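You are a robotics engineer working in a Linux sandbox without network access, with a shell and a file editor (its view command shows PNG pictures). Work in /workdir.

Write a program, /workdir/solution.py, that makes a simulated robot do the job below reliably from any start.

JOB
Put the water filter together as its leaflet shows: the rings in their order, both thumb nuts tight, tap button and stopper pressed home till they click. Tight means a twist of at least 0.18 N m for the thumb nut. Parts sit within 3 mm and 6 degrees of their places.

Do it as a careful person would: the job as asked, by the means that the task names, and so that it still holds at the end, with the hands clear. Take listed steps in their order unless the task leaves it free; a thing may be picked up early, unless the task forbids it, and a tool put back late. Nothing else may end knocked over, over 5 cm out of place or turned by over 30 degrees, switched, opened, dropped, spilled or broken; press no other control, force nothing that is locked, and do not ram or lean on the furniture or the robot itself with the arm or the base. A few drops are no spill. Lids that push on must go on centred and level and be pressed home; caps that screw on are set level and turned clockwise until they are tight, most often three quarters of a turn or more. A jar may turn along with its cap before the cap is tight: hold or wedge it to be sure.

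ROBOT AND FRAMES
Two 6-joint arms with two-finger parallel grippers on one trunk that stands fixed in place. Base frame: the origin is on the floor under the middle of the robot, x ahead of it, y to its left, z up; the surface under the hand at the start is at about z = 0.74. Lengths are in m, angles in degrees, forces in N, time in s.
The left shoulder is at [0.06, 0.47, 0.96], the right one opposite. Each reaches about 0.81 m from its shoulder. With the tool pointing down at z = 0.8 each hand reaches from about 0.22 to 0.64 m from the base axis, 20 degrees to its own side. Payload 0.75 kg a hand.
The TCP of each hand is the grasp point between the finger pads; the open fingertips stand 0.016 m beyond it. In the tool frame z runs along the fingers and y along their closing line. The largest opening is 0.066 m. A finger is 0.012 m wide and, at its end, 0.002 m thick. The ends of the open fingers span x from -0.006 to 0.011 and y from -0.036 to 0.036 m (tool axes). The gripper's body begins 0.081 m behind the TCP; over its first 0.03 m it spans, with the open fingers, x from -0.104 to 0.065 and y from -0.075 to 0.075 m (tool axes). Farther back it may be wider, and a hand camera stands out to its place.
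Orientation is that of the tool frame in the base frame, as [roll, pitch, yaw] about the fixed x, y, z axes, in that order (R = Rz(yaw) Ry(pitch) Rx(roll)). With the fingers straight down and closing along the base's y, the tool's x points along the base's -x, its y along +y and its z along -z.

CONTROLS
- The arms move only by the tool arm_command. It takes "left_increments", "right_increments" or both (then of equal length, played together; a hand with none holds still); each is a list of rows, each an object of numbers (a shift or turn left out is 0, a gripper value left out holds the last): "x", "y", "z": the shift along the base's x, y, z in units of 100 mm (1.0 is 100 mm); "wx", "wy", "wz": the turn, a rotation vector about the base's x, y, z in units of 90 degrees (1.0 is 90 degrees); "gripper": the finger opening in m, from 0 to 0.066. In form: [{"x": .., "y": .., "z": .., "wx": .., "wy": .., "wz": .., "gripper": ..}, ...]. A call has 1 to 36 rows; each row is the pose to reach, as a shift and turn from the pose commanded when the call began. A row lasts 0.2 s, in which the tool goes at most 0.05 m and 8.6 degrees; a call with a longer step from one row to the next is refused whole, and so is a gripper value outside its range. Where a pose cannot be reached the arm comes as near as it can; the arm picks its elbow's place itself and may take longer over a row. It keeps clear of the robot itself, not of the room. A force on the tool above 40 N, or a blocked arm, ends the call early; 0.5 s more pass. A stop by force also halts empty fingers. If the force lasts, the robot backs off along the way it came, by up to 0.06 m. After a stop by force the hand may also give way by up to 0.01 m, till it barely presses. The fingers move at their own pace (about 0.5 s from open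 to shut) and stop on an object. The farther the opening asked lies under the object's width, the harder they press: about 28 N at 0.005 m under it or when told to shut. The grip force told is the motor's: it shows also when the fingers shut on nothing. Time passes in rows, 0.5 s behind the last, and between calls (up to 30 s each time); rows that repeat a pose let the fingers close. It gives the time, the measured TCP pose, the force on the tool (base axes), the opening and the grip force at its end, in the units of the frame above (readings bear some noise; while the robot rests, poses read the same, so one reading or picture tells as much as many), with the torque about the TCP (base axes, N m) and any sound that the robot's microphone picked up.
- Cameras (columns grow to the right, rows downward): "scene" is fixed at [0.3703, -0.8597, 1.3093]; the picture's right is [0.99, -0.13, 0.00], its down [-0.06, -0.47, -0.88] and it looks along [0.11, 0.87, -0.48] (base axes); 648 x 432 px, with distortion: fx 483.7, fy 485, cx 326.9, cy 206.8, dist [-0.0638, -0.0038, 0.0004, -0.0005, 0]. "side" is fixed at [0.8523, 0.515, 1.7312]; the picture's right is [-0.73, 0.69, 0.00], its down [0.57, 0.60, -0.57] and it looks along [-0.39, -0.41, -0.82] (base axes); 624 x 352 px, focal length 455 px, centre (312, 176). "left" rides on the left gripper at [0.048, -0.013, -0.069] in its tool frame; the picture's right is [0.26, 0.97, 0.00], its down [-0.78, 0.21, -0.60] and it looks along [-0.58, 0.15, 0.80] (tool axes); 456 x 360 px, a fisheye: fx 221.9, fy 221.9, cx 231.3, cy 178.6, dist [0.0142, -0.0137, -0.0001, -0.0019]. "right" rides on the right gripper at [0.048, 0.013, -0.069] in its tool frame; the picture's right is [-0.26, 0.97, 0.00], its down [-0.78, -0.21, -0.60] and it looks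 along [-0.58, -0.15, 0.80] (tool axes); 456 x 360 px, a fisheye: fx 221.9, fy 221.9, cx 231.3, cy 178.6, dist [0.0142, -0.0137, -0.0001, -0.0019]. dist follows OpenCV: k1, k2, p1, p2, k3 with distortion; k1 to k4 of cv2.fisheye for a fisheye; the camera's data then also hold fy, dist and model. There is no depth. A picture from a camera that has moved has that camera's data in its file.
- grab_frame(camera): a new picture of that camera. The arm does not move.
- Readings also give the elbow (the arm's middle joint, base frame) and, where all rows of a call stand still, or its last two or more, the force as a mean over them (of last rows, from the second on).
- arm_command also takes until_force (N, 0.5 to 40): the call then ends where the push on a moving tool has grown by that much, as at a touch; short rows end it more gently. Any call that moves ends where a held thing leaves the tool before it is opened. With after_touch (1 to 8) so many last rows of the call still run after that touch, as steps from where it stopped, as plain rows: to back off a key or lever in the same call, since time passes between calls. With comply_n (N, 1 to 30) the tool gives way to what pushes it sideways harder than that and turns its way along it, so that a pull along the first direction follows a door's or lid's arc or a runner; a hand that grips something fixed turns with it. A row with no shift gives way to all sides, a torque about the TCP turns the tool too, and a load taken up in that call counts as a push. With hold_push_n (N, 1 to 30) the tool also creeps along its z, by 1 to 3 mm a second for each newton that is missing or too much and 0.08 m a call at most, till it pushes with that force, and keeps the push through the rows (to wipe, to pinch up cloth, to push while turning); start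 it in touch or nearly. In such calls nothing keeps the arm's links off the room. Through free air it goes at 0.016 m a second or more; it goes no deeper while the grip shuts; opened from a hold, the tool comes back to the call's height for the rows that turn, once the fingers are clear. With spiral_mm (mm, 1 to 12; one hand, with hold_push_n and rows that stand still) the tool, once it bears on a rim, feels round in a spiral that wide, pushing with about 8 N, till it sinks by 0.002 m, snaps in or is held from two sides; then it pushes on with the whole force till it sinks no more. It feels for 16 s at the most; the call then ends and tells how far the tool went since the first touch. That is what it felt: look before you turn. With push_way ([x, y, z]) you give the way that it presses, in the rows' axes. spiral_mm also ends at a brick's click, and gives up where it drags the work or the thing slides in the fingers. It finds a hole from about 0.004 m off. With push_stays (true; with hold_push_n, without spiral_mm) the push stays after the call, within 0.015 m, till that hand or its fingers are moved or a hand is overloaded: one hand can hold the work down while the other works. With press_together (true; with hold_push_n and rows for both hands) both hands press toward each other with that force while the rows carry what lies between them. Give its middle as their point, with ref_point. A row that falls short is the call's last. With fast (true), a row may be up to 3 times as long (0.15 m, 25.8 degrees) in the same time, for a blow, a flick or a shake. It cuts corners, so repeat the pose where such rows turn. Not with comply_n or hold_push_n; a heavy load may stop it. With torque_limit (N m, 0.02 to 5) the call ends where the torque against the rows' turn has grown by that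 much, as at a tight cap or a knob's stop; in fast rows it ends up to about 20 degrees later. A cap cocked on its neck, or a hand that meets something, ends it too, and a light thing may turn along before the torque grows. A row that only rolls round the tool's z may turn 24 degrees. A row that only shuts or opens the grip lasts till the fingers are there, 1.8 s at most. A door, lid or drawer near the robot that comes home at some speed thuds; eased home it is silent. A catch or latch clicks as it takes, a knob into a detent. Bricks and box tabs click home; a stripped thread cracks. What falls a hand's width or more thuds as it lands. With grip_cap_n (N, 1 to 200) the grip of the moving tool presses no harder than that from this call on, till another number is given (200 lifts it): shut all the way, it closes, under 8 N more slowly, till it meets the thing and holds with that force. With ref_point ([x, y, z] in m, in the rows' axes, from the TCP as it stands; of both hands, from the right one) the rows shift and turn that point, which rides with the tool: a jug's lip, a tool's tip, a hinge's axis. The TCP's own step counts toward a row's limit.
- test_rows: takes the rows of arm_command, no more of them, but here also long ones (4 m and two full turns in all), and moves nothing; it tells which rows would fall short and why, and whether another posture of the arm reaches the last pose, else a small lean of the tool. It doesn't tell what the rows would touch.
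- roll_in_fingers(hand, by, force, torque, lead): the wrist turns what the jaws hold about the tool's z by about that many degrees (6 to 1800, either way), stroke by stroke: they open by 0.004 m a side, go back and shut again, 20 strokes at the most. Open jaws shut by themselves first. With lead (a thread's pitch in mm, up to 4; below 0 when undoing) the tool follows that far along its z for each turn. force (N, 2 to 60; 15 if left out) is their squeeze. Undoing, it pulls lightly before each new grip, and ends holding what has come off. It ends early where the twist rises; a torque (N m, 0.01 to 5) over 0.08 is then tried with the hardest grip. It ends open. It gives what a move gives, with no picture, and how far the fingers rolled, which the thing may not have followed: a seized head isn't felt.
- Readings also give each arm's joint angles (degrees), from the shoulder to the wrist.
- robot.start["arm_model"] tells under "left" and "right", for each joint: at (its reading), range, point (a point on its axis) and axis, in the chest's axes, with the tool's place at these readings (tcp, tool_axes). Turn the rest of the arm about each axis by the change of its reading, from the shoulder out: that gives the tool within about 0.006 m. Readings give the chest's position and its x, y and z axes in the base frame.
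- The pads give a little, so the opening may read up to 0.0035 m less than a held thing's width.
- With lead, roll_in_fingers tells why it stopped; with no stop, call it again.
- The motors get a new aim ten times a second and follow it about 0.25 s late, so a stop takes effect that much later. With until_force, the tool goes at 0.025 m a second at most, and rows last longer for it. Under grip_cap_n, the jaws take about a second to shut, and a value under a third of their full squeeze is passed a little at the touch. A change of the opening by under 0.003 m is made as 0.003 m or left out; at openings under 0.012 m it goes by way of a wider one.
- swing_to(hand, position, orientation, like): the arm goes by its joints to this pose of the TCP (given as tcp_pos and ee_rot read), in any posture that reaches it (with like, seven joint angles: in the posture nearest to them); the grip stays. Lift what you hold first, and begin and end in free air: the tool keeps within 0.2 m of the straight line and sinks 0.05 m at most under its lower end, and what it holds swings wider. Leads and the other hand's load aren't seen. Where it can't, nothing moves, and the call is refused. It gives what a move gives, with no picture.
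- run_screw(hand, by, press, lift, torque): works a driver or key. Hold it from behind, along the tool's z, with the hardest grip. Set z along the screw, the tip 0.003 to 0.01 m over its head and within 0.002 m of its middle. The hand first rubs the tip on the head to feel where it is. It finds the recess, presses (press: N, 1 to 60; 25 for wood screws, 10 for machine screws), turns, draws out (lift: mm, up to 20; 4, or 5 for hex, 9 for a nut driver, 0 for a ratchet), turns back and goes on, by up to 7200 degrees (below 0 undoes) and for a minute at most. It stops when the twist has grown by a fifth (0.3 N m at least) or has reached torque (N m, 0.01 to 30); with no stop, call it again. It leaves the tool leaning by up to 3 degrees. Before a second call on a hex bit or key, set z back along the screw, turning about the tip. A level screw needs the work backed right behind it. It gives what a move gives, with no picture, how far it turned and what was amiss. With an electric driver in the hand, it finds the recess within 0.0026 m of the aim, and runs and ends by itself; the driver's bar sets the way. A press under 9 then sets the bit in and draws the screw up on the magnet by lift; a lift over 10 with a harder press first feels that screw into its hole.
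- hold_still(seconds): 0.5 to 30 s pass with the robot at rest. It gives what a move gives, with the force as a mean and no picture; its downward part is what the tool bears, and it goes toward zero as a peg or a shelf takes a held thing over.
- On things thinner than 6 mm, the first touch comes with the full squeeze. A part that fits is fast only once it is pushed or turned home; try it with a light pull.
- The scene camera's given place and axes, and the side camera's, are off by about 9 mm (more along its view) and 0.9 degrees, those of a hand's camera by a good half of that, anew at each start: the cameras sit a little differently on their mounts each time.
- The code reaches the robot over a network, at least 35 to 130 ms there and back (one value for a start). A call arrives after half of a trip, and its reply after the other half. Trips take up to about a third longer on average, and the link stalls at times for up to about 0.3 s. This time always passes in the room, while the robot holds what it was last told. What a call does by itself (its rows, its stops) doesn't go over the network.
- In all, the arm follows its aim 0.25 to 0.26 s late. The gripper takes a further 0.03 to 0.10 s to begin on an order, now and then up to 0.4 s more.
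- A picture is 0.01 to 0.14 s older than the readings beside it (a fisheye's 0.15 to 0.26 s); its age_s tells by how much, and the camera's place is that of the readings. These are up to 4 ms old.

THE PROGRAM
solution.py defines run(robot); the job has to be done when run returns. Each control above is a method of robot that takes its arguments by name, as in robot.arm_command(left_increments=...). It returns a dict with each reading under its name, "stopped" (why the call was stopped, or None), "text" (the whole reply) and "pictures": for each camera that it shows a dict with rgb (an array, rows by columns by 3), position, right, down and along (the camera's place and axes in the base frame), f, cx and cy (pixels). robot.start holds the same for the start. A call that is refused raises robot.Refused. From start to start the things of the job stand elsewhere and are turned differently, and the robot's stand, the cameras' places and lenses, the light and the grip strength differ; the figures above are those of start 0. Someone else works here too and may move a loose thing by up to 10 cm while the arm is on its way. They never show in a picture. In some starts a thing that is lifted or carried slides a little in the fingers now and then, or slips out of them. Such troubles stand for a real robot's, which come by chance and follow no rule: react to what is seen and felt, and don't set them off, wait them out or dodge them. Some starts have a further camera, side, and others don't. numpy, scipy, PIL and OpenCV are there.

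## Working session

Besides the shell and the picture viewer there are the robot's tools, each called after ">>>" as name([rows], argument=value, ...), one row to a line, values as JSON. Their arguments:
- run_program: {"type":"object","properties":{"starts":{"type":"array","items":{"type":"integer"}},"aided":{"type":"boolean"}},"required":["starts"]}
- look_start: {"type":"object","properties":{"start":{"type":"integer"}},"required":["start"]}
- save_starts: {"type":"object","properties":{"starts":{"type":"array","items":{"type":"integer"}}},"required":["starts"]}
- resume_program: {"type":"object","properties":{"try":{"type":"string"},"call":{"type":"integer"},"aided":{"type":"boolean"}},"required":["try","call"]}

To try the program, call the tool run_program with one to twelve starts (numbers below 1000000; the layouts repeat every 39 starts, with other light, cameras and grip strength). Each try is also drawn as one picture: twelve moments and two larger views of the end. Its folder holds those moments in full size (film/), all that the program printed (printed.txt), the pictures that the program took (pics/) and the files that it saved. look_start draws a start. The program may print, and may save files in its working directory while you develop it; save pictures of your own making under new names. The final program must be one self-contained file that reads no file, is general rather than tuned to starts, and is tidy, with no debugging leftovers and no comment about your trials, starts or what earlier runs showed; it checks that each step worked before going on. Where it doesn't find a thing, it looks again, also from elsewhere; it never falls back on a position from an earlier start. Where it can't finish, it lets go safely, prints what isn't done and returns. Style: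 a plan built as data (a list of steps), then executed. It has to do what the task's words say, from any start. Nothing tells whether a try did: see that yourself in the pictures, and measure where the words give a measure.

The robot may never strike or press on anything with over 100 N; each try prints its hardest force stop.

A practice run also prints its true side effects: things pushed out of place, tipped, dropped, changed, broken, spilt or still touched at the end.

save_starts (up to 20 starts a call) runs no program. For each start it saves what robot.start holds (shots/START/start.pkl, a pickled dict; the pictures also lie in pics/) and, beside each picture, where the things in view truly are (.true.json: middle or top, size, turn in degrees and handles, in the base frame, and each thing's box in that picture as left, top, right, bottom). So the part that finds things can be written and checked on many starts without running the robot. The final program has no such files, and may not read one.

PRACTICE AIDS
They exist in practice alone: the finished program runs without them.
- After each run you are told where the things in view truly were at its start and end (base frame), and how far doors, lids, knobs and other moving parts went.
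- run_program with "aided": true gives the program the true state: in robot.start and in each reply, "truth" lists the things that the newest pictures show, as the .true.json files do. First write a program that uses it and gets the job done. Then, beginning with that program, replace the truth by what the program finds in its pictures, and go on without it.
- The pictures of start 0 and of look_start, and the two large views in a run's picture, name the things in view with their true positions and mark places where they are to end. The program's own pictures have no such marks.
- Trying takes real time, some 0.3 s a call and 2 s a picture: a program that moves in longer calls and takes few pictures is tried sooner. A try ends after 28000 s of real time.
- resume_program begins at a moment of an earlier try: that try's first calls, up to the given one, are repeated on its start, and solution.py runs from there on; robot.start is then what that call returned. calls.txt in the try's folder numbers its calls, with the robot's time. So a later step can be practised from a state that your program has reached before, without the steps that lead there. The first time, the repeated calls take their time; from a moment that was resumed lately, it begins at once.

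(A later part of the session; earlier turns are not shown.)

```bash
cd /workdir && cat src/g_room.py src/h_grasps.py
```

```text
# ---------------------------------------------------------------- keeping clear

BOARD_SIZE = np.array([0.165, 0.44])
PLATFORM_FRONT, PLATFORM_TOP = 0.17, 0.833
BACK_OF_TABLE, LEAFLET_TOP = 0.58, 0.98


def finger_balls():
    """Points on one finger (y outward from its pad), each with the room it should keep."""
    balls = []
    for z in (16, 9, 1, -8, -18, -30, -42, -56, -70):
        back = 16 - z
        xs = np.linspace(-1.9 - 0.36 * min(back, 73), 29 if z < -45 else 7.8 + 0.205 * back, 2 + (back > 10) + (back > 40))
        balls += [(x, y, z, 0.05 * back) for x in xs for y in (0.1 * back, min(1.9 + 0.43 * back, 27))]
    return 1e-3 * np.array(balls)


FINGER_BALLS = finger_balls()
HAND_BALLS = 1e-3 * np.array(
    [(x, y, z, 4) for x in (-20, 20) for y in (-73, -45, 45, 73) for z in (-80, -98)]
    + [(0, y, -92, 16) for y in (-58, -30, 0, 30, 58)]
    + [(x, y, z, size) for y in (-9, 9) for x, z, size in ((51, -79, 14), (32, -92, 13), (-92, -119, 24))]
    + [(-55, 0, -122, 18), (0, 0, -120, 31), (0, 0, -160, 37), (0, 0, -200, 40)])


def gripper_balls(opening):
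    finger = FINGER_BALLS + [0, opening / 2, 0, 0]
    return np.vstack([finger, finger * [1, -1, 1, 1], HAND_BALLS])


def arm_balls(calibration, postures, opening, load=None):
    """Centres [posture, ball, axis] and radii of balls that cover the forearm, the gripper and what it holds."""
    frames = calibration.frames(postures)
    balls = gripper_balls(opening)
    if load is not None:
        rim = carry(load.pose, load.kind.rims[::6, :3])
        balls = np.vstack([balls, np.column_stack([rim, np.full(len(rim), 0.002)])])
    forearm = np.outer([0, 0.06, 0.12, 0.18, 0.24], UP)
    return (np.concatenate([carry(frames[-1], balls[:, :3]), carry(frames[2], forearm)], axis=1),
            np.r_[balls[:, 3], 0.05, 0.04, 0.035, 0.035, 0.04])


def box_distance(excess):
    """Distance from a box, given how far points lie beyond it along each axis."""
    return norm(excess.clip(0), axis=-1) + excess.max(-1).clip(max=0)


def detours(start, goal):
    """Ways for the joints from start to goal, by their corners: straight, raised from the shoulder, then at random."""
    lifts, dice = np.outer([0, 5, 10, 16, 24, 34], [0, -rad(1), 0, 0, 0, 0]), np.random.default_rng(0)
    for up, down in sorted(np.ndindex(6, 6), key=sum):
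        yield [start] + [start + lifts[up]] * bool(up) + [goal + lifts[down]] * bool(down) + [goal]
    for scatter in np.radians(np.linspace(3, 25, 400)):
        corners = dice.normal([start, (start + goal) / 2, goal] + dice.choice(lifts, 3), scatter)
        if comfort(corners).min() > 0:
            yield [start, *corners, goal]


class Room:
    """What stands around: the table, the board, the parts and the robot."""

    def __init__(self, arms):
        self.arms, self.things = arms, []
        self.board = self.backdrop = None

    def beyond_board(self, points):
        """How far points lie outside the board, along each of its axes."""
        return abs(carry(inverse(self.board), points)) - np.r_[BOARD_SIZE, (BOARD - TABLE) / 2]

    def ground_distance(self, points):
        if self.board is None:
            return points[..., 2] - BOARD - BASE.top
        return np.minimum(points[..., 2] - TABLE, box_distance(self.beyond_board(points)))

    def lacks(self, kind):
        return kind.count - sum(thing.kind is kind for thing in self.things)

    def around(self, thing=None):
        """The other things that stand in the room."""
        return [other for other in self.things if other is not thing and not other.holder]

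    def gap_at(self, place):
        """How far a place on the table lies outside the nearest thing's circle."""
        return min([norm(thing.place[:2] - place[:2]) - thing.kind.radius for thing in self.around()], default=1.0)

    def misfit(self, thing):
        """By how much more than the fit's doubt a thing would float over what bears it, or be sunk in that."""
        points = carry(thing.pose, thing.kind.rims[:, :3])
        gaps = [other.kind.distance(carry(inverse(other.pose), points)) for other in self.around(thing)
                if norm(other.place - thing.place) < other.kind.extent + thing.kind.extent]
        return max(abs(np.min([self.ground_distance(points), *gaps])) - 0.002, 0.0)

    def clearance(self, arm, postures, opening, load=None, things=None, leeway=0.0):
        """For each posture the least room that the arm and its load keep, at most 0.03."""
        room = np.full(len(postures), -1.0)
        allowed = np.flatnonzero(comfort(postures) > -leeway)
        for first in range(0, len(allowed), 500):
            index = allowed[first:first + 500]
            points, radii = arm_balls(arm.calibration, postures[index], opening, load)
            gaps = np.minimum(self.ground_distance(points), self.fixture_distance(arm, points)) - radii
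            for thing in self.around() if things is None else things:
                near = norm(points - thing.place, axis=-1) < thing.kind.extent + radii + 0.03
                distance = thing.kind.distance(carry(inverse(thing.pose), points[near]))
                gaps[near] = np.minimum(gaps[near], distance - np.broadcast_to(radii, near.shape)[near])
            room[index] = gaps.min(1).clip(max=0.03)
        return room

    def fixture_distance(self, arm, points):
        """Distance from the robot's platform, the arm's own foot and whatever stands behind the board."""
        shoulder = arm.calibration.shoulder[:3, 3]
        distance = np.minimum(box_distance(points[..., ::2] - [PLATFORM_FRONT, PLATFORM_TOP]), box_distance(np.stack(
            [norm(points[..., :2] - shoulder[:2], axis=-1) - 0.075, points[..., 2] - shoulder[2] - 0.04], -1))) - 0.008
        far = points[..., 0] > BACK_OF_TABLE - 0.06
        if self.backdrop is not None and far.any():
            sideways = self.backdrop.query(points[far][:, :2], distance_upper_bound=0.08)[0].clip(max=1)
            distance[far] = np.minimum(distance[far], np.hypot(sideways, (points[far][:, 2] - LEAFLET_TOP).clip(0)))
        return distance

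    def route(self, arm, goal, opening):
        """Postures on a clear way to the goal."""
        first, last = self.clearance(arm, np.array([arm.angles, goal]), opening, arm.held, leeway=np.inf)
        best, most = None, -np.inf
        for count, corners in enumerate(detours(arm.angles, goal)):
            path = joint_path(corners, 0.012, 4)
            room = self.clearance(arm, path, opening, arm.held, leeway=LEEWAY)
            gain = 0.002 * np.arange(len(path)) - 0.001
            wanted = np.minimum(first + gain, last + gain[::-1]).clip(max=0.02)
            if np.all(room > wanted.clip(max=0.004) - 0.001) and (room - wanted).min() > most:
                best, most = corners, (room - wanted).min()
            if most >= (0 if count < 36 else -0.008):
                break
        if best is None:
            raise Trouble(f"there is no clear way for the {arm.name} arm")
        return joint_path(best)


# ---------------------------------------------------------------- choosing grasps

PINCH = np.array([0.003, 0.0, 0.011])
FINGERS_DOWN = np.diag([-1.0, 1.0, -1.0])
SPINS = np.array([spun(angle) for angle in np.radians(np.arange(0, 360, 12))])
HEADINGS = np.radians(np.arange(0, 360, 45))
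HEADROOM = 0.045


def grasp_pose(kind, lean, rise=0.0, side=0, askew=0.0, spin=0.0):
    """The tool in a part's frame, leaning from its axis by so many degrees and closing across it, squarely or askew."""
    R = turn(rad(spin) * UP) @ turn([rad(askew), 0, 0]) @ turn([0, -rad(lean), 0]) @ FINGERS_DOWN
    height = kind.grip_height + rise * min(max(2 * math.cos(rad(lean)), -1), 1)
    return pose([0, side * kind.grip_radius, height] - R @ PINCH, R)


def square_grasps(kind):
    """The proper ways to hold a kind of part, and what each costs."""
    choices = [(lean, rise, side) for lean in range(-174, 180, 6) for rise in (0, 0.002, 0.004)
               for side in ((-1, 1) if kind.grip_radius else (0,))]
    lean, rise, _ = np.array(choices).T
    return np.array([grasp_pose(kind, *choice) for choice in choices]), np.sin(np.radians(lean)) ** 2 + 3 * (rise / kind.top) ** 2 + 60 * rise + 0.3 * (lean < 0)


def gap_for(kind, narrow=False):
    return min(kind.width + (0.009 if narrow else 0.016), WIDE_OPEN)


def way_back(tools):
    """The steepest way out from between open fingers."""
    across = tools[..., :3, 1]
    way = UP - across * across[..., 2:]
    return way / norm(way, axis=-1, keepdims=True)


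def strain(postures):
    """A cost for postures near the joints' ends or with the wrist far turned."""
    return 3 * np.exp(-comfort(postures).clip(0) / rad(8)) + 0.15 * np.nan_to_num(postures[:, 3] ** 2 + postures[:, 5] ** 2)


@dataclass
class Stop:
    """A pose where a part lies or is to go, what stands around, and how far above it the way has to be clear."""
    pose: np.ndarray
    things: list
    headroom: float = HEADROOM
    final: bool = False


@dataclass
class Move:
    """Which arm picks a part up, with which pose of the tool, how awkward that is, and where it takes the part."""
    arm: Arm
    tool: np.ndarray
    cost: float
    stop: Stop


def rate_tools(room, arm, tools, kind, stop, spare=0.0005):
    """A cost for each pose of the tool at a stop, infinite if it or the way up from it is out of reach or blocked."""
    cost = np.where(tools[:, 2, 2] < -0.3, 0.0, np.inf)
    least = np.full(len(tools), 0.01)
    things = [*stop.things, Thing(kind, stop.pose)]
    ways = np.tile(UP, (len(tools), 1)) if stop.final else way_back(tools)
    for height in (0, stop.headroom, 0.4 * stop.headroom):
        index = np.flatnonzero(np.isfinite(cost))
        postures = arm.calibration.angles(shifted(tools[index], height * ways[index]))
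        least[index] = np.minimum(least[index], room.clearance(arm, postures, gap_for(kind, stop.final), things=things))
        cost[index] = np.where(least[index] > spare, np.maximum(cost[index], strain(postures)), np.inf)
    return cost + 3 * np.exp(-least.clip(spare) / 0.002)


def rate_grasps(room, grasps, kind, stop):
    """For each arm and grasp, the best pose of the tool round the part's axis at a stop, and its cost."""
    tools = (stop.pose @ SPINS)[None] @ grasps[:, None]
    costs = np.array([rate_tools(room, arm, tools.reshape(-1, 4, 4), kind, stop).reshape(tools.shape[:2]) for arm in room.arms])
    return tools[np.arange(len(grasps)), costs.argmin(2)], costs.min(2)


def awkward_grasps(room, kind, stop):
    """Grasps for a part in a tight spot, found by trying many and varying the best, and what each costs."""
    dice = np.random.default_rng(0)
    low, high = np.array([[-200, 0, 0, -90, -20], [200, 0.007, 0, 90, 380]])
    choices = dice.uniform(low, high, (12000, 5))
    for scatter in ([6, 0.002, 0, 10, 10], [3, 0.001, 0, 5, 5], [2, 0.0005, 0, 3, 3], [0] * 5):
        grasps = np.array([grasp_pose(kind, *choice) for choice in choices])
        costs = 1 + 200 * choices[:, 1] + 3 * np.sin(np.radians(2 * choices[:, 3])) ** 2
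        best = np.argsort(costs + np.min([rate_tools(room, arm, stop.pose @ grasps, kind, stop, -0.05) for arm in room.arms], axis=0))[:20]
        choices = np.vstack([choices[best], dice.normal(np.repeat(choices[best], 40, axis=0), scatter).clip(low, high)])
    return grasps[best], costs[best]


def ways_to_grip(room, kind, stop):
    """The grasps that take a part at a stop, square ones if there are good ones, with the tool's poses and the costs."""
    grasps, grasp_costs = square_grasps(kind)
    tools, costs = rate_grasps(room, grasps, kind, stop)
    if costs.min() > 3 and kind.radius < 0.03:
        grasps, grasp_costs = map(np.concatenate, zip((grasps, grasp_costs), awkward_grasps(room, kind, stop)))
        tools, costs = rate_grasps(room, grasps, kind, stop)
    return grasps, tools, costs + grasp_costs


def within_reach(room, kind, stop):
    return np.isfinite(rate_grasps(room, square_grasps(kind)[0], kind, stop)[1]).sum() > 3


def free_places(room, kind, things, count=5):
    """Places on the board, far apart, with room for a part and for the fingers round it."""
    places = carry(room.board, [[x, y, 0] for x in np.linspace(-0.125, 0.125, 11) for y in np.linspace(-0.4, 0.4, 33)])
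    gaps = np.min([norm(other.place[:2] - places[:, :2], axis=1) - other.kind.radius - 0.04 * (other.kind is BASE)
                   for other in things], axis=0) - kind.radius
    merit = np.where(gaps > 0.008, gaps.clip(max=0.045) - 0.1 * abs(places[:, 0] - 0.39) - 0.04 * abs(abs(places[:, 1]) - 0.18), -1)
    chosen = []
    while len(chosen) < count and merit.max() > -1:
        chosen.append(places[merit.argmax()])
        merit[norm(places - chosen[-1], axis=1) < 0.11] = -1
    return chosen


def plan_move(room, thing, goal):
    """The first move that takes a part towards its goal: right there, or to a place to regrasp it. None if there is none."""
    kind, others = thing.kind, room.around(thing)
    grasps, grasp_costs = square_grasps(kind)
    stops = [Stop(thing.pose, others), goal]
    tools, costs = zip(*(rate_grasps(room, grasps, kind, stop) for stop in stops))
    sideways = [slanted(90, heading) for heading in HEADINGS if kind.radius < 0.03]
    for axes, enough in (([], 10), ([UP], 19), (sideways, np.inf)) if np.isfinite(costs[0]).any() else ():
        stops += [Stop(lying(kind, place, axis, BOARD), others) for axis in axes for place in free_places(room, kind, others)]
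        costs = [*costs, *(rate_grasps(room, grasps, kind, stop)[1] for stop in stops[len(costs):])]
        moves = np.array(costs)[:, None] + np.array(costs) + grasp_costs
        to_go, towards = dijkstra(np.nan_to_num(moves.min((2, 3)) + 3, posinf=0), indices=1, return_predecessors=True)
        if to_go[0] < enough:
            arm, grasp = divmod(moves[0, towards[0]].argmin(), len(grasps))
            return Move(room.arms[arm], tools[0][arm, grasp], costs[0][arm, grasp], stops[towards[0]])
    return None


def plan_fetch(room, thing, places, others):
    """A move that takes a part to one of the places, gripped askew if need be. None if there is none."""
    kind, tilt = thing.kind, tilt_of(thing.pose)
    axes = [UP] if tilt < 60 else [-UP] if tilt > 150 else [slanted(90, heading) for heading in HEADINGS]
    grasps, tools, costs = ways_to_grip(room, kind, Stop(thing.pose, room.around(thing)))
    few = np.argsort(costs.min(0))[:20]
    best, least = None, np.inf
    for rank, place in enumerate(places):
        for stop in (Stop(lying(kind, place, axis, BOARD), others) for axis in axes):
            totals = costs[:, few] + rate_grasps(room, grasps[few], kind, stop)[1] + 0.5 * rank
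            if totals.min() < least:
                arm, grasp = divmod(totals.argmin(), len(few))
                best, least = Move(room.arms[arm], tools[arm, few[grasp]], costs[arm, few[grasp]], stop), totals.min()
    return best


def find_blocker(room, thing):
    """The thing that keeps the hand from a part most; of equal ones the smallest."""
    others = room.around(thing)
    near = sorted(others, key=lambda other: other.kind.distance(carry(inverse(other.pose), thing.place)))[:3]
    costs = [ways_to_grip(room, thing.kind, Stop(thing.pose, [other for other in others if other is not blocker]))[2].min()
             + 5 * blocker.kind.extent for blocker in near]
    return near[np.argmin(costs)]


def plan_stroke(room, nut):
    """The arm and the tool's poses for the longest clockwise turn that can be given to a nut, leaning little if it can be."""
    best, most = None, 0.0
    upright = nut.pose @ np.array([spun(-angle) for angle in np.radians(np.arange(0, 720, 4))])
    for arm in room.arms:
        for lean in range(-60, 66, 6):
            tools = upright @ grasp_pose(NUT, lean, 0.001)
            postures = arm.calibration.angles(tools)
            clear = (room.clearance(arm, postures[:90], gap_for(NUT, True), things=room.around(nut)) > 0.002)
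            fine = np.tile(clear, 2) & (comfort(postures) > rad(3))
            fine[1:] &= np.nan_to_num(abs(np.diff(postures, axis=0)).max(1), nan=9) < rad(12)
            first, end = max(np.flatnonzero(np.diff(np.r_[0, fine, 0])).reshape(-1, 2), key=np.ptp, default=(0, 0))
            merit = min(end - first, 60) / (1 + abs(lean) / 60 + 0.1 * (lean < 0))
            if merit > most:
                middle = (first + end) // 2
                best, most = (arm, tools[max(first, middle - 30):min(end, middle + 30)]), merit
    if best is None or len(best[1]) < 10:
        raise Trouble("there is no room to turn the thumb nut")
    return best


# ---------------------------------------------------------------- choosing viewpoints

VIEW_POSES = np.array([pose(rotation=turn_onto(UP, slanted(lean, heading)) @ FINGERS_DOWN) @ spin for spin in SPINS[::3]
                       for lean in (0, 18, 36, 52) for heading in np.radians(np.arange(0, 360, 30 if lean else 360))])


def viewpoint(room, arm, point, distance, views=()):
    """The cost and the posture of the best look at a point, from about so far before the fingers and from a new side."""
    farther = np.repeat([1.0, 1.6, 2.6], len(VIEW_POSES))
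    tools = np.tile(VIEW_POSES, (3, 1, 1))
    tools[:, :3, 3] = point - 0.012 * tools[:, :3, 0] - distance * farther[:, None] * tools[:, :3, 2]
    postures = arm.calibration.angles(tools)
    clear = room.clearance(arm, postures, WIDE_OPEN) > 0.014
    if not clear.any():
        return np.inf, None
    postures, eyes = postures[clear], (tools[clear] @ arm.calibration.mount())[:, :3, 3]
    ways = (eyes - point) / norm(eyes - point, axis=1, keepdims=True)
    cost = (strain(postures) + 0.2 * abs(postures - arm.angles).max(1) + 3 * np.log(farther[clear])
            + ((np.arccos(ways[:, 2]) - rad(35)) / rad(25)) ** 2)
    for thing in room.around():
        for corner in carry(inverse(thing.pose), point + CORNERS):
            if 0.003 < thing.kind.distance(corner) < 0.25 and norm(thing.place - point) > 0.01:
                cost += 2 * (thing.kind.depth(corner, carry(inverse(thing.pose), eyes)) > 0)
    for view in views:
        cost += 5 * np.exp(-(np.arccos((ways @ unit(view.camera()[:3, 3] - point)).clip(-1, 1)) / rad(40)) ** 2)
    return cost.min(), postures[cost.argmin()]
```

```bash
cd /workdir && cat src/i_survey.py src/j_plan.py
```

```text
# ---------------------------------------------------------------- finding things

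WORK_AREA = np.array([[0.16, -0.68], [0.78, 0.68]])
PART_HEIGHT = 0.759


def on_level(camera, rays, height):
    """Where rays (camera frame) meet a level plane, and how far away."""
    ways = np.einsum("...ij,...j->...i", camera[..., :3, :3], rays)
    distance = (camera[..., 2, 3] - height) / np.maximum(-ways[..., 2], 1e-3)
    return camera[..., :2, 3] + distance[..., None] * ways[..., :2], distance


def colour_spots(view):
    """The colour and the ray of each patch that could be a small part."""
    camera, spots = view.camera(), []
    for number, colour in enumerate(TINTS):
        mask = (view.picture.likeness(colour) > 0.5).astype(np.uint8)
        for contour in cv2.findContours(mask, cv2.RETR_LIST, cv2.CHAIN_APPROX_NONE)[0]:
            if 20 < len(contour) < 200 and cv2.contourArea(contour, True) < -0.055 * len(contour) ** 2:
                rays = view.picture.rays(contour)
                ray = unit(rays.mean(0))
                place, distance = on_level(camera, ray, PART_HEIGHT)
                if (0.009 < norm(rays - ray, axis=1).mean() * distance < 0.034 and distance < 0.55
                        and np.all((place > WORK_AREA[0]) & (place < WORK_AREA[1])) and view.sees(rays, (), camera).all()):
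                    spots.append((number, ray))
    return spots


def calibrate_roughly(views):
    """Finds the joint offsets at which the colour spots of different views fall together on the table."""
    arms = list({id(view.calibration): view.calibration for view in views}.values())
    spots = [(number, colour, ray) for number, view in enumerate(views) for colour, ray in colour_spots(view)]
    number, colour, rays = (np.array(column) for column in zip(*spots))
    owner = np.array([arms.index(views[each].calibration) for each in number])
    angles = np.array([views[each].angles for each in number])
    first, second = np.nonzero((number[:, None] < number) & (colour[:, None] == colour))

    def scatter(offsets, width, pairs):
        places = np.zeros((len(rays), 2))
        for index, (arm, offset) in enumerate(zip(arms, offsets.reshape(-1, 6))):
            own = owner == index
            places[own] = on_level(arm.tool(angles[own] + offset * arm.spread[:6]) @ arm.mount(), rays[own], PART_HEIGHT)[0]
        gaps = ((places[first[pairs]] - places[second[pairs]]) ** 2).sum(1)
        return 0.25 * offsets @ offsets - np.exp(-0.5 * gaps / width ** 2).sum()

    offsets = np.zeros((len(arms), 6))
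    for index in range(len(arms)):
        pairs = (owner[first] == index) & (owner[second] == index)
        trials = np.tile(offsets, (7 ** 3, 1, 1))
        trials[:, index, 3:] = 0.8 * (np.indices((7, 7, 7)).reshape(3, -1).T - 3)
        offsets = min(trials, key=lambda trial: scatter(trial.ravel(), 0.015, pairs))
    for width in (0.012, 0.006):
        offsets = minimize(scatter, offsets.ravel(), (width, slice(None)), tol=0.05).x
    for arm, offset in zip(arms, offsets.reshape(-1, 6)):
        arm.errors[:6] += offset * arm.spread[:6]


class Overhead:
    """Many views laid over each other on level planes, as maps of the work area."""

    CELL = 0.002

    def __init__(self, views, others=()):
        self.views, self.masks = views, []
        self.cells = np.stack(np.meshgrid(*(np.arange(*span, self.CELL) for span in WORK_AREA.T), indexing="ij"), -1)
        for view in views:
            camera, picture = view.camera(), view.picture
            pixels = np.stack(np.meshgrid(np.arange(1.5, picture.width, 4), np.arange(1.5, picture.height, 4)), -1)
            rays = picture.rays(pixels)
            clear = view.sees(rays * on_level(camera, rays, PART_HEIGHT)[1][:, None].clip(0, 1), others, camera)
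            self.masks.append(cv2.erode(clear.reshape(pixels.shape[:2]).astype(np.float32), None))

    def mean(self, height, measure):
        """The mean over the views of measure(picture, pixels) at a height, and how well each cell is seen."""
        points = np.dstack([self.cells, np.full(self.cells.shape[:2], height)]).astype(np.float32)
        total = weights = 0.0
        for view, mask in zip(self.views, self.masks):
            camera = view.camera()
            local = (points - camera[:3, 3].astype(np.float32)) @ camera[:3, :3].astype(np.float32)
            pixels = view.picture.project(local)
            sharpness = (0.33 * max(camera[2, 3] - height, 0) / (local ** 2).sum(-1)) ** 2
            weight = view.picture.sample((pixels - 1.5) / 4, mask) * sharpness.clip(0, 2) * (sharpness > 0.04)
            total, weights = total + weight * measure(view.picture, pixels), weights + weight
        return total / (weights + 0.15), weights

    def at(self, layer, points):
        return map_coordinates(layer, np.moveaxis((points[..., :2] - WORK_AREA[0]) / self.CELL, -1, 0), order=1)

    def band(self, inner, outer):
        """A ring-shaped filter that sums to 1, and the direction of each of its cells as a complex number."""
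        reach = int(outer / self.CELL) + 2
        offsets = self.CELL * np.arange(-reach, reach + 1)
        offsets = offsets[:, None] + 1j * offsets
        ring = (np.minimum(abs(offsets) - inner, outer - abs(offsets)) / self.CELL + 0.5).clip(0, 1)
        return ring / ring.sum(), np.exp(1j * np.angle(offsets))

    def edges(self, height):
        """Strength of the edges, with twice their direction as the phase."""
        def measure(picture, pixels):
            down, right = np.gradient(picture.sample(pixels), axis=(0, 1))
            tensor = ((down + 1j * right) ** 2).mean(-1)
            return tensor / (abs(tensor) + 6.0 ** 2)
        return self.mean(height, measure)[0]

    def circles(self, edges, radius, slack):
        """For each cell, how well the edges follow a circle round it."""
        ring, direction = self.band(radius - slack, radius + slack)
        return fftconvolve(edges, ring / direction ** 2, "same").real

    def patches(self, colour, height, radius):
        """For each cell, how much of a colour there is in a disc round it, wide areas of that colour left out."""
        likeness = self.mean(height, lambda picture, pixels: picture.sample(pixels, picture.likeness(colour)))[0]
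        likeness = cv2.morphologyEx(likeness, cv2.MORPH_TOPHAT, (self.band(-1, 0.036)[0] > 0).astype(np.uint8))
        return fftconvolve(likeness, self.band(-1, 0.8 * radius)[0], "same")

    def peaks(self, score, least, apart=0.025):
        """The places of the score's peaks, the highest first."""
        top = (score == cv2.dilate(score, np.ones((2 * int(apart / self.CELL / 1.4) + 1,) * 2))) & (score > least)
        return self.cells[top][np.argsort(-score[top])]


def find_board(overhead):
    """The board's pose: the rectangle of its size that stands out brightest from the table."""
    shade = overhead.mean(BOARD, lambda picture, pixels: np.log(picture.sample(pixels)[..., 1:].sum(-1) + 40))[0]
    slopes = np.dstack(np.gradient(shade)).reshape(-1, 2).clip(-0.1, 0.1)
    fits = []
    for heading in np.radians(np.arange(-20, 20.1, 0.25)):
        axes = turn(heading * UP)[:, :2].T
        middle, score = np.array([0, 0, (BOARD + TABLE) / 2]), 0.0
        for axis, half in zip(axes, BOARD_SIZE):
            along = overhead.cells.reshape(-1, 2) @ axis[:2] / overhead.CELL + 500
            rise = np.convolve(np.bincount(along.round().astype(int), slopes @ axis[:2], 1000), [1, 2, 1], "same")
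            span = round(2 * half / overhead.CELL)
            both = np.sqrt(rise[:-span].clip(0) * -rise[span:].clip(max=0))
            middle, score = middle + axis * ((both.argmax() - 500) * overhead.CELL + half), score + both.max()
        fits.append((score, pose(middle, turn(heading * UP))))
    return max(fits, key=lambda fit: fit[0])[1]


def find_backdrop(room, views):
    """The wide pale areas behind the board, such as the leaflet, as a tree of places."""
    overhead = Overhead(views, [thing for thing in room.things if thing.kind.radius > 0.025])
    pale = overhead.mean(TABLE + 0.004, lambda picture, pixels: picture.sample(pixels, picture.likeness("white")))[0] > 0.3
    pale &= room.beyond_board(np.dstack([overhead.cells, pale]))[..., :2].max(-1) > 0.01
    for thing in room.things:
        pale &= norm(overhead.cells - thing.place[:2], axis=-1) > thing.kind.radius * (1 + 0.5 * (thing.kind is TANK))
    pale = cv2.morphologyEx(pale.astype(np.uint8), cv2.MORPH_OPEN, np.ones((14, 14))) > 0
    return cKDTree(np.vstack([overhead.cells[pale & (overhead.cells[..., 0] > BACK_OF_TABLE)], WORK_AREA[1]]))


def best_views(views, point, others, count):
    """The views that show a point from nearest by."""
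    rated = []
    for view in views:
        local = carry(inverse(view.camera()), point + CORNERS)
        rated.append(view.sees(local, others, view.camera()).mean() ** 2 / norm(local[0]))
    return [views[index] for index in np.argsort(rated)[::-1][:count] if rated[index] > 0]


def find_base(views, overhead):
    """The base by its top rim, set so that its rods fall on dark spots and its tap on the side that shows one."""
    place = overhead.peaks(overhead.circles(overhead.edges(BOARD + 0.135), 0.087, 0.003), 0)[0]
    poses = np.array([spun(heading) for heading in np.radians(np.arange(180))])
    poses = np.vstack([shifted(poses, [*place + 0.001 * (np.array(step) - 8), BOARD]) for step in np.ndindex(17, 17)])
    dark = sum(overhead.mean(BOARD + height, lambda picture, pixels: 255 - picture.sample(pixels)[..., 2])[0]
               for height in (0.15, 0.18, 0.21))
    dark = cv2.morphologyEx(dark, cv2.MORPH_TOPHAT, np.ones((9, 9)))
    best = poses[overhead.at(dark, carry(poses, RODS.tubes[:, [4, 5, 2]])).prod(1).argmax()]
    bases = [Thing(BASE, best @ spun(heading), STANDING) for heading in (0, math.pi)]
    for base in bases:
        adjust(views, [base], (2, 2))
    return max(bases, key=lambda base: agreement(views, Thing(TAP, base.pose), [base]))


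def recognise(room, views, kinds, place, thorough=True, guess=None):
    """The part that fits best at a place, lying flat or in any other way, and its score. A guess comes with close views."""
    views = views if guess else best_views(views, np.r_[place[:2], PART_HEIGHT], room.things, 6)
    others = [other for other in room.things if norm(other.place[:2] - place[:2]) < other.kind.extent + 0.15]
    inset = -room.beyond_board(np.r_[place[:2], BOARD])[:2].max()

    def fitted(thing, reaches):
        return refit(views, thing, others, reaches) - 15 * room.misfit(thing), thing

    def best(trials):
        rough = sorted((fitted(thing, (10, 6, 3) if guess else (5, 3)) for thing in trials), key=lambda fit: -fit[0])
        return max((fitted(thing, (3, 2, 2)) for _, thing in rough[:4]), key=lambda fit: fit[0])

    flat = best([Thing(kind, lying(kind, place, axis, BOARD if inset > 0 else TABLE), FLAT if thorough or inset > 0.008 else LOOSE)
                 for kind in kinds for axis in (UP, -UP)[:2 - kind.two_faced]])
    if not thorough or flat[0] > 0.68 and not -0.03 < inset < 0.004 and not guess:
        return flat
    other = best([Thing(kind, lying(kind, place, slanted(tilt, heading), BOARD if inset > 0.01 else TABLE), LOOSE)
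                  for kind in ([flat[1].kind] if flat[0] > 0.68 else kinds) for tilt in (25, 52, 90, 130, 160)[:5 - 2 * kind.two_faced]
                  for heading in HEADINGS[::1 + (tilt > 135)]] + [replace(guess, spread=LOOSE) for guess in [guess] if guess])
    score, thing = other if other[0] > flat[0] + 0.03 and 5 < tilt_of(other[1].pose) < 175 or other[0] > flat[0] + 0.15 else flat
    if thing.kind.two_faced and thing.axis[2] < 0:
        thing.pose = nudged(thing.pose, [0, 0, 0, math.pi, 0, 0])
    return score, thing


def find_large(room, views):
    """Adds the base, the tank and the lid to the room, where they are not known yet."""
    overhead = Overhead(views, [thing for thing in room.things if thing.kind is BASE])
    if room.lacks(BASE):
        room.things.append(find_base(views, overhead))
    for kind, rim in ((TANK, TANK.top), (LID, -0.005)):
        if room.lacks(kind):
            score = overhead.circles(overhead.edges(BOARD - 0.002 + rim - kind.bottom), kind.radius - 0.001, 0.004)
            for place in [place for place in overhead.peaks(score, 0.15) if room.gap_at(place) > 0.03][:1]:
                thing = Thing(kind, lying(kind, place, UP, BOARD - 0.002), LOOSE)
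                if refit(views, thing, room.things) > 0.35:
                    room.things.append(thing)


def likely_places(room, views):
    """Places where unknown small parts may lie, the likeliest first, each with the colour seen there."""
    overhead = Overhead(views, [thing for thing in room.things if thing.kind in (BASE, LID)])
    low, high = overhead.edges(BOARD + 0.015), overhead.edges(BOARD + 0.059)
    patches = np.array([overhead.patches(colour, PART_HEIGHT, 0.016) for colour in TINTS])
    coloured = patches.max(0) + 0.7 * (overhead.circles(low, 0.02, 0.002) + overhead.circles(low, 0.0055, 0.0015))
    white = overhead.patches("white", BOARD + 0.027, 0.026) + maximum_filter(
        overhead.circles(high, 0.0266, 0.002) + overhead.circles(high, 0.004, 0.002), 3)
    return ([(place, TINTS[np.argmax([overhead.at(layer, place[None]) for layer in patches])]) for place in overhead.peaks(coloured, 0.3)]
            + [(place, "white") for place in overhead.peaks(white, 0.4)])


def find_small(room, views, thorough=True):
    """Adds the small parts that the views show and that are not known yet. Gives the places that stay in doubt."""
    doubtful = []
    for place, colour in likely_places(room, views):
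        kinds = [kind for kind in KINDS if kind.colour == colour and room.lacks(kind)]
        if kinds and room.gap_at(place) > 0.004 and sum(each == colour for _, each, _ in doubtful) < 4:
            score, thing = recognise(room, views, kinds, place, thorough)
            if score > (0.5 if thorough else 0.4):
                room.things.append(thing)
            else:
                doubtful.append((score, colour, thing))
    return [thing for _, _, thing in sorted(doubtful, key=lambda fit: -fit[0]) if room.lacks(thing.kind)]


def take_stock(room, views):
    """Calibrates the arms on the views of a survey, and finds the board and the things."""
    calibrations = [arm.calibration for arm in room.arms]
    calibrate_roughly(views)
    for thorough in (False, True):
        room.things, room.board = [], find_board(Overhead(views))
        find_large(room, views)
        doubtful = find_small(room, views, thorough)
        marks = [thing for thing in room.things if thorough or thing.kind not in (BASE, CANDLE)]
        adjust(views, marks, (2, 2, 2) if thorough else (4, 3, 3, 2, 2), room.things, True, calibrations)
    room.backdrop = find_backdrop(room, views)
    return doubtful


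def hidden_places(room, views):
    """The places on and round the board that the views show worst."""
    overhead = Overhead(views, room.around())
    seen = overhead.mean(PART_HEIGHT, lambda picture, pixels: 1)[1]
    cells = np.dstack([overhead.cells, seen])
    open_ground = np.all(room.beyond_board(cells)[..., :2] < 0.07, axis=-1) & (cells[..., 0] > PLATFORM_FRONT + 0.03)
    for thing in room.around():
        open_ground &= norm(overhead.cells - thing.place[:2], axis=-1) > thing.kind.radius + 0.012
    return overhead.peaks(fftconvolve(open_ground / (1 + seen), overhead.band(-1, 0.03)[0], "same"), 0.15, 0.12)


# ---------------------------------------------------------------- the plan


@dataclass(frozen=True)
class Step:
    """What to do with a part, and where its middle then lies on its support (mm).

    A fitted part is lowered from so many mm over its place and slides the last mm of these; a pressed one may get so many N."""
    action: str
    kind: Kind
    place: tuple
    drop: float = 0.0
    slide: float = 0.0
    force: float = 0.0
    support: Kind = BASE

    @property
    def slot(self):
        return self.kind, self.place[1]

    def __str__(self):
        return f"{self.action} a {self.kind.name}" if self.kind.count > 1 else f"{self.action} the {self.kind.name}"


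def on_both_rods(action, kind, height, drop=0.0, slide=0.0):
    return [Step(action, kind, (0, y, height), drop, slide) for y in (39, -39)]


PLAN = [
    Step("fit", BUTTON, (116.1, 0, 71.5), 46, 12.5),
    Step("press", BUTTON, (116.1, 0, 70), force=16),
    *on_both_rods("fit", SEAT, 137.9, 119, 86),
    *on_both_rods("fit", MINERAL, 151.4, 110, 77),
    *on_both_rods("fit", CARBON, 169.4, 92, 59),
    *on_both_rods("fit", SAND, 187.4, 74, 41),
    *on_both_rods("fit", CANDLE, 173.4, 95, 54),
    *on_both_rods("fit", NUT, 219, 41, 8),
    *on_both_rods("tighten", NUT, 212),
    Step("fit", TANK, (0, 0, 185.9), 110, 9.5),
    Step("fit", LID, (0, 0, 61.6), 42, 9, support=TANK),
    Step("fit", STOPPER, (0, 0, 21), 43, 10, support=LID),
    Step("press", STOPPER, (0, 0, 19), force=40, support=LID),
]
```

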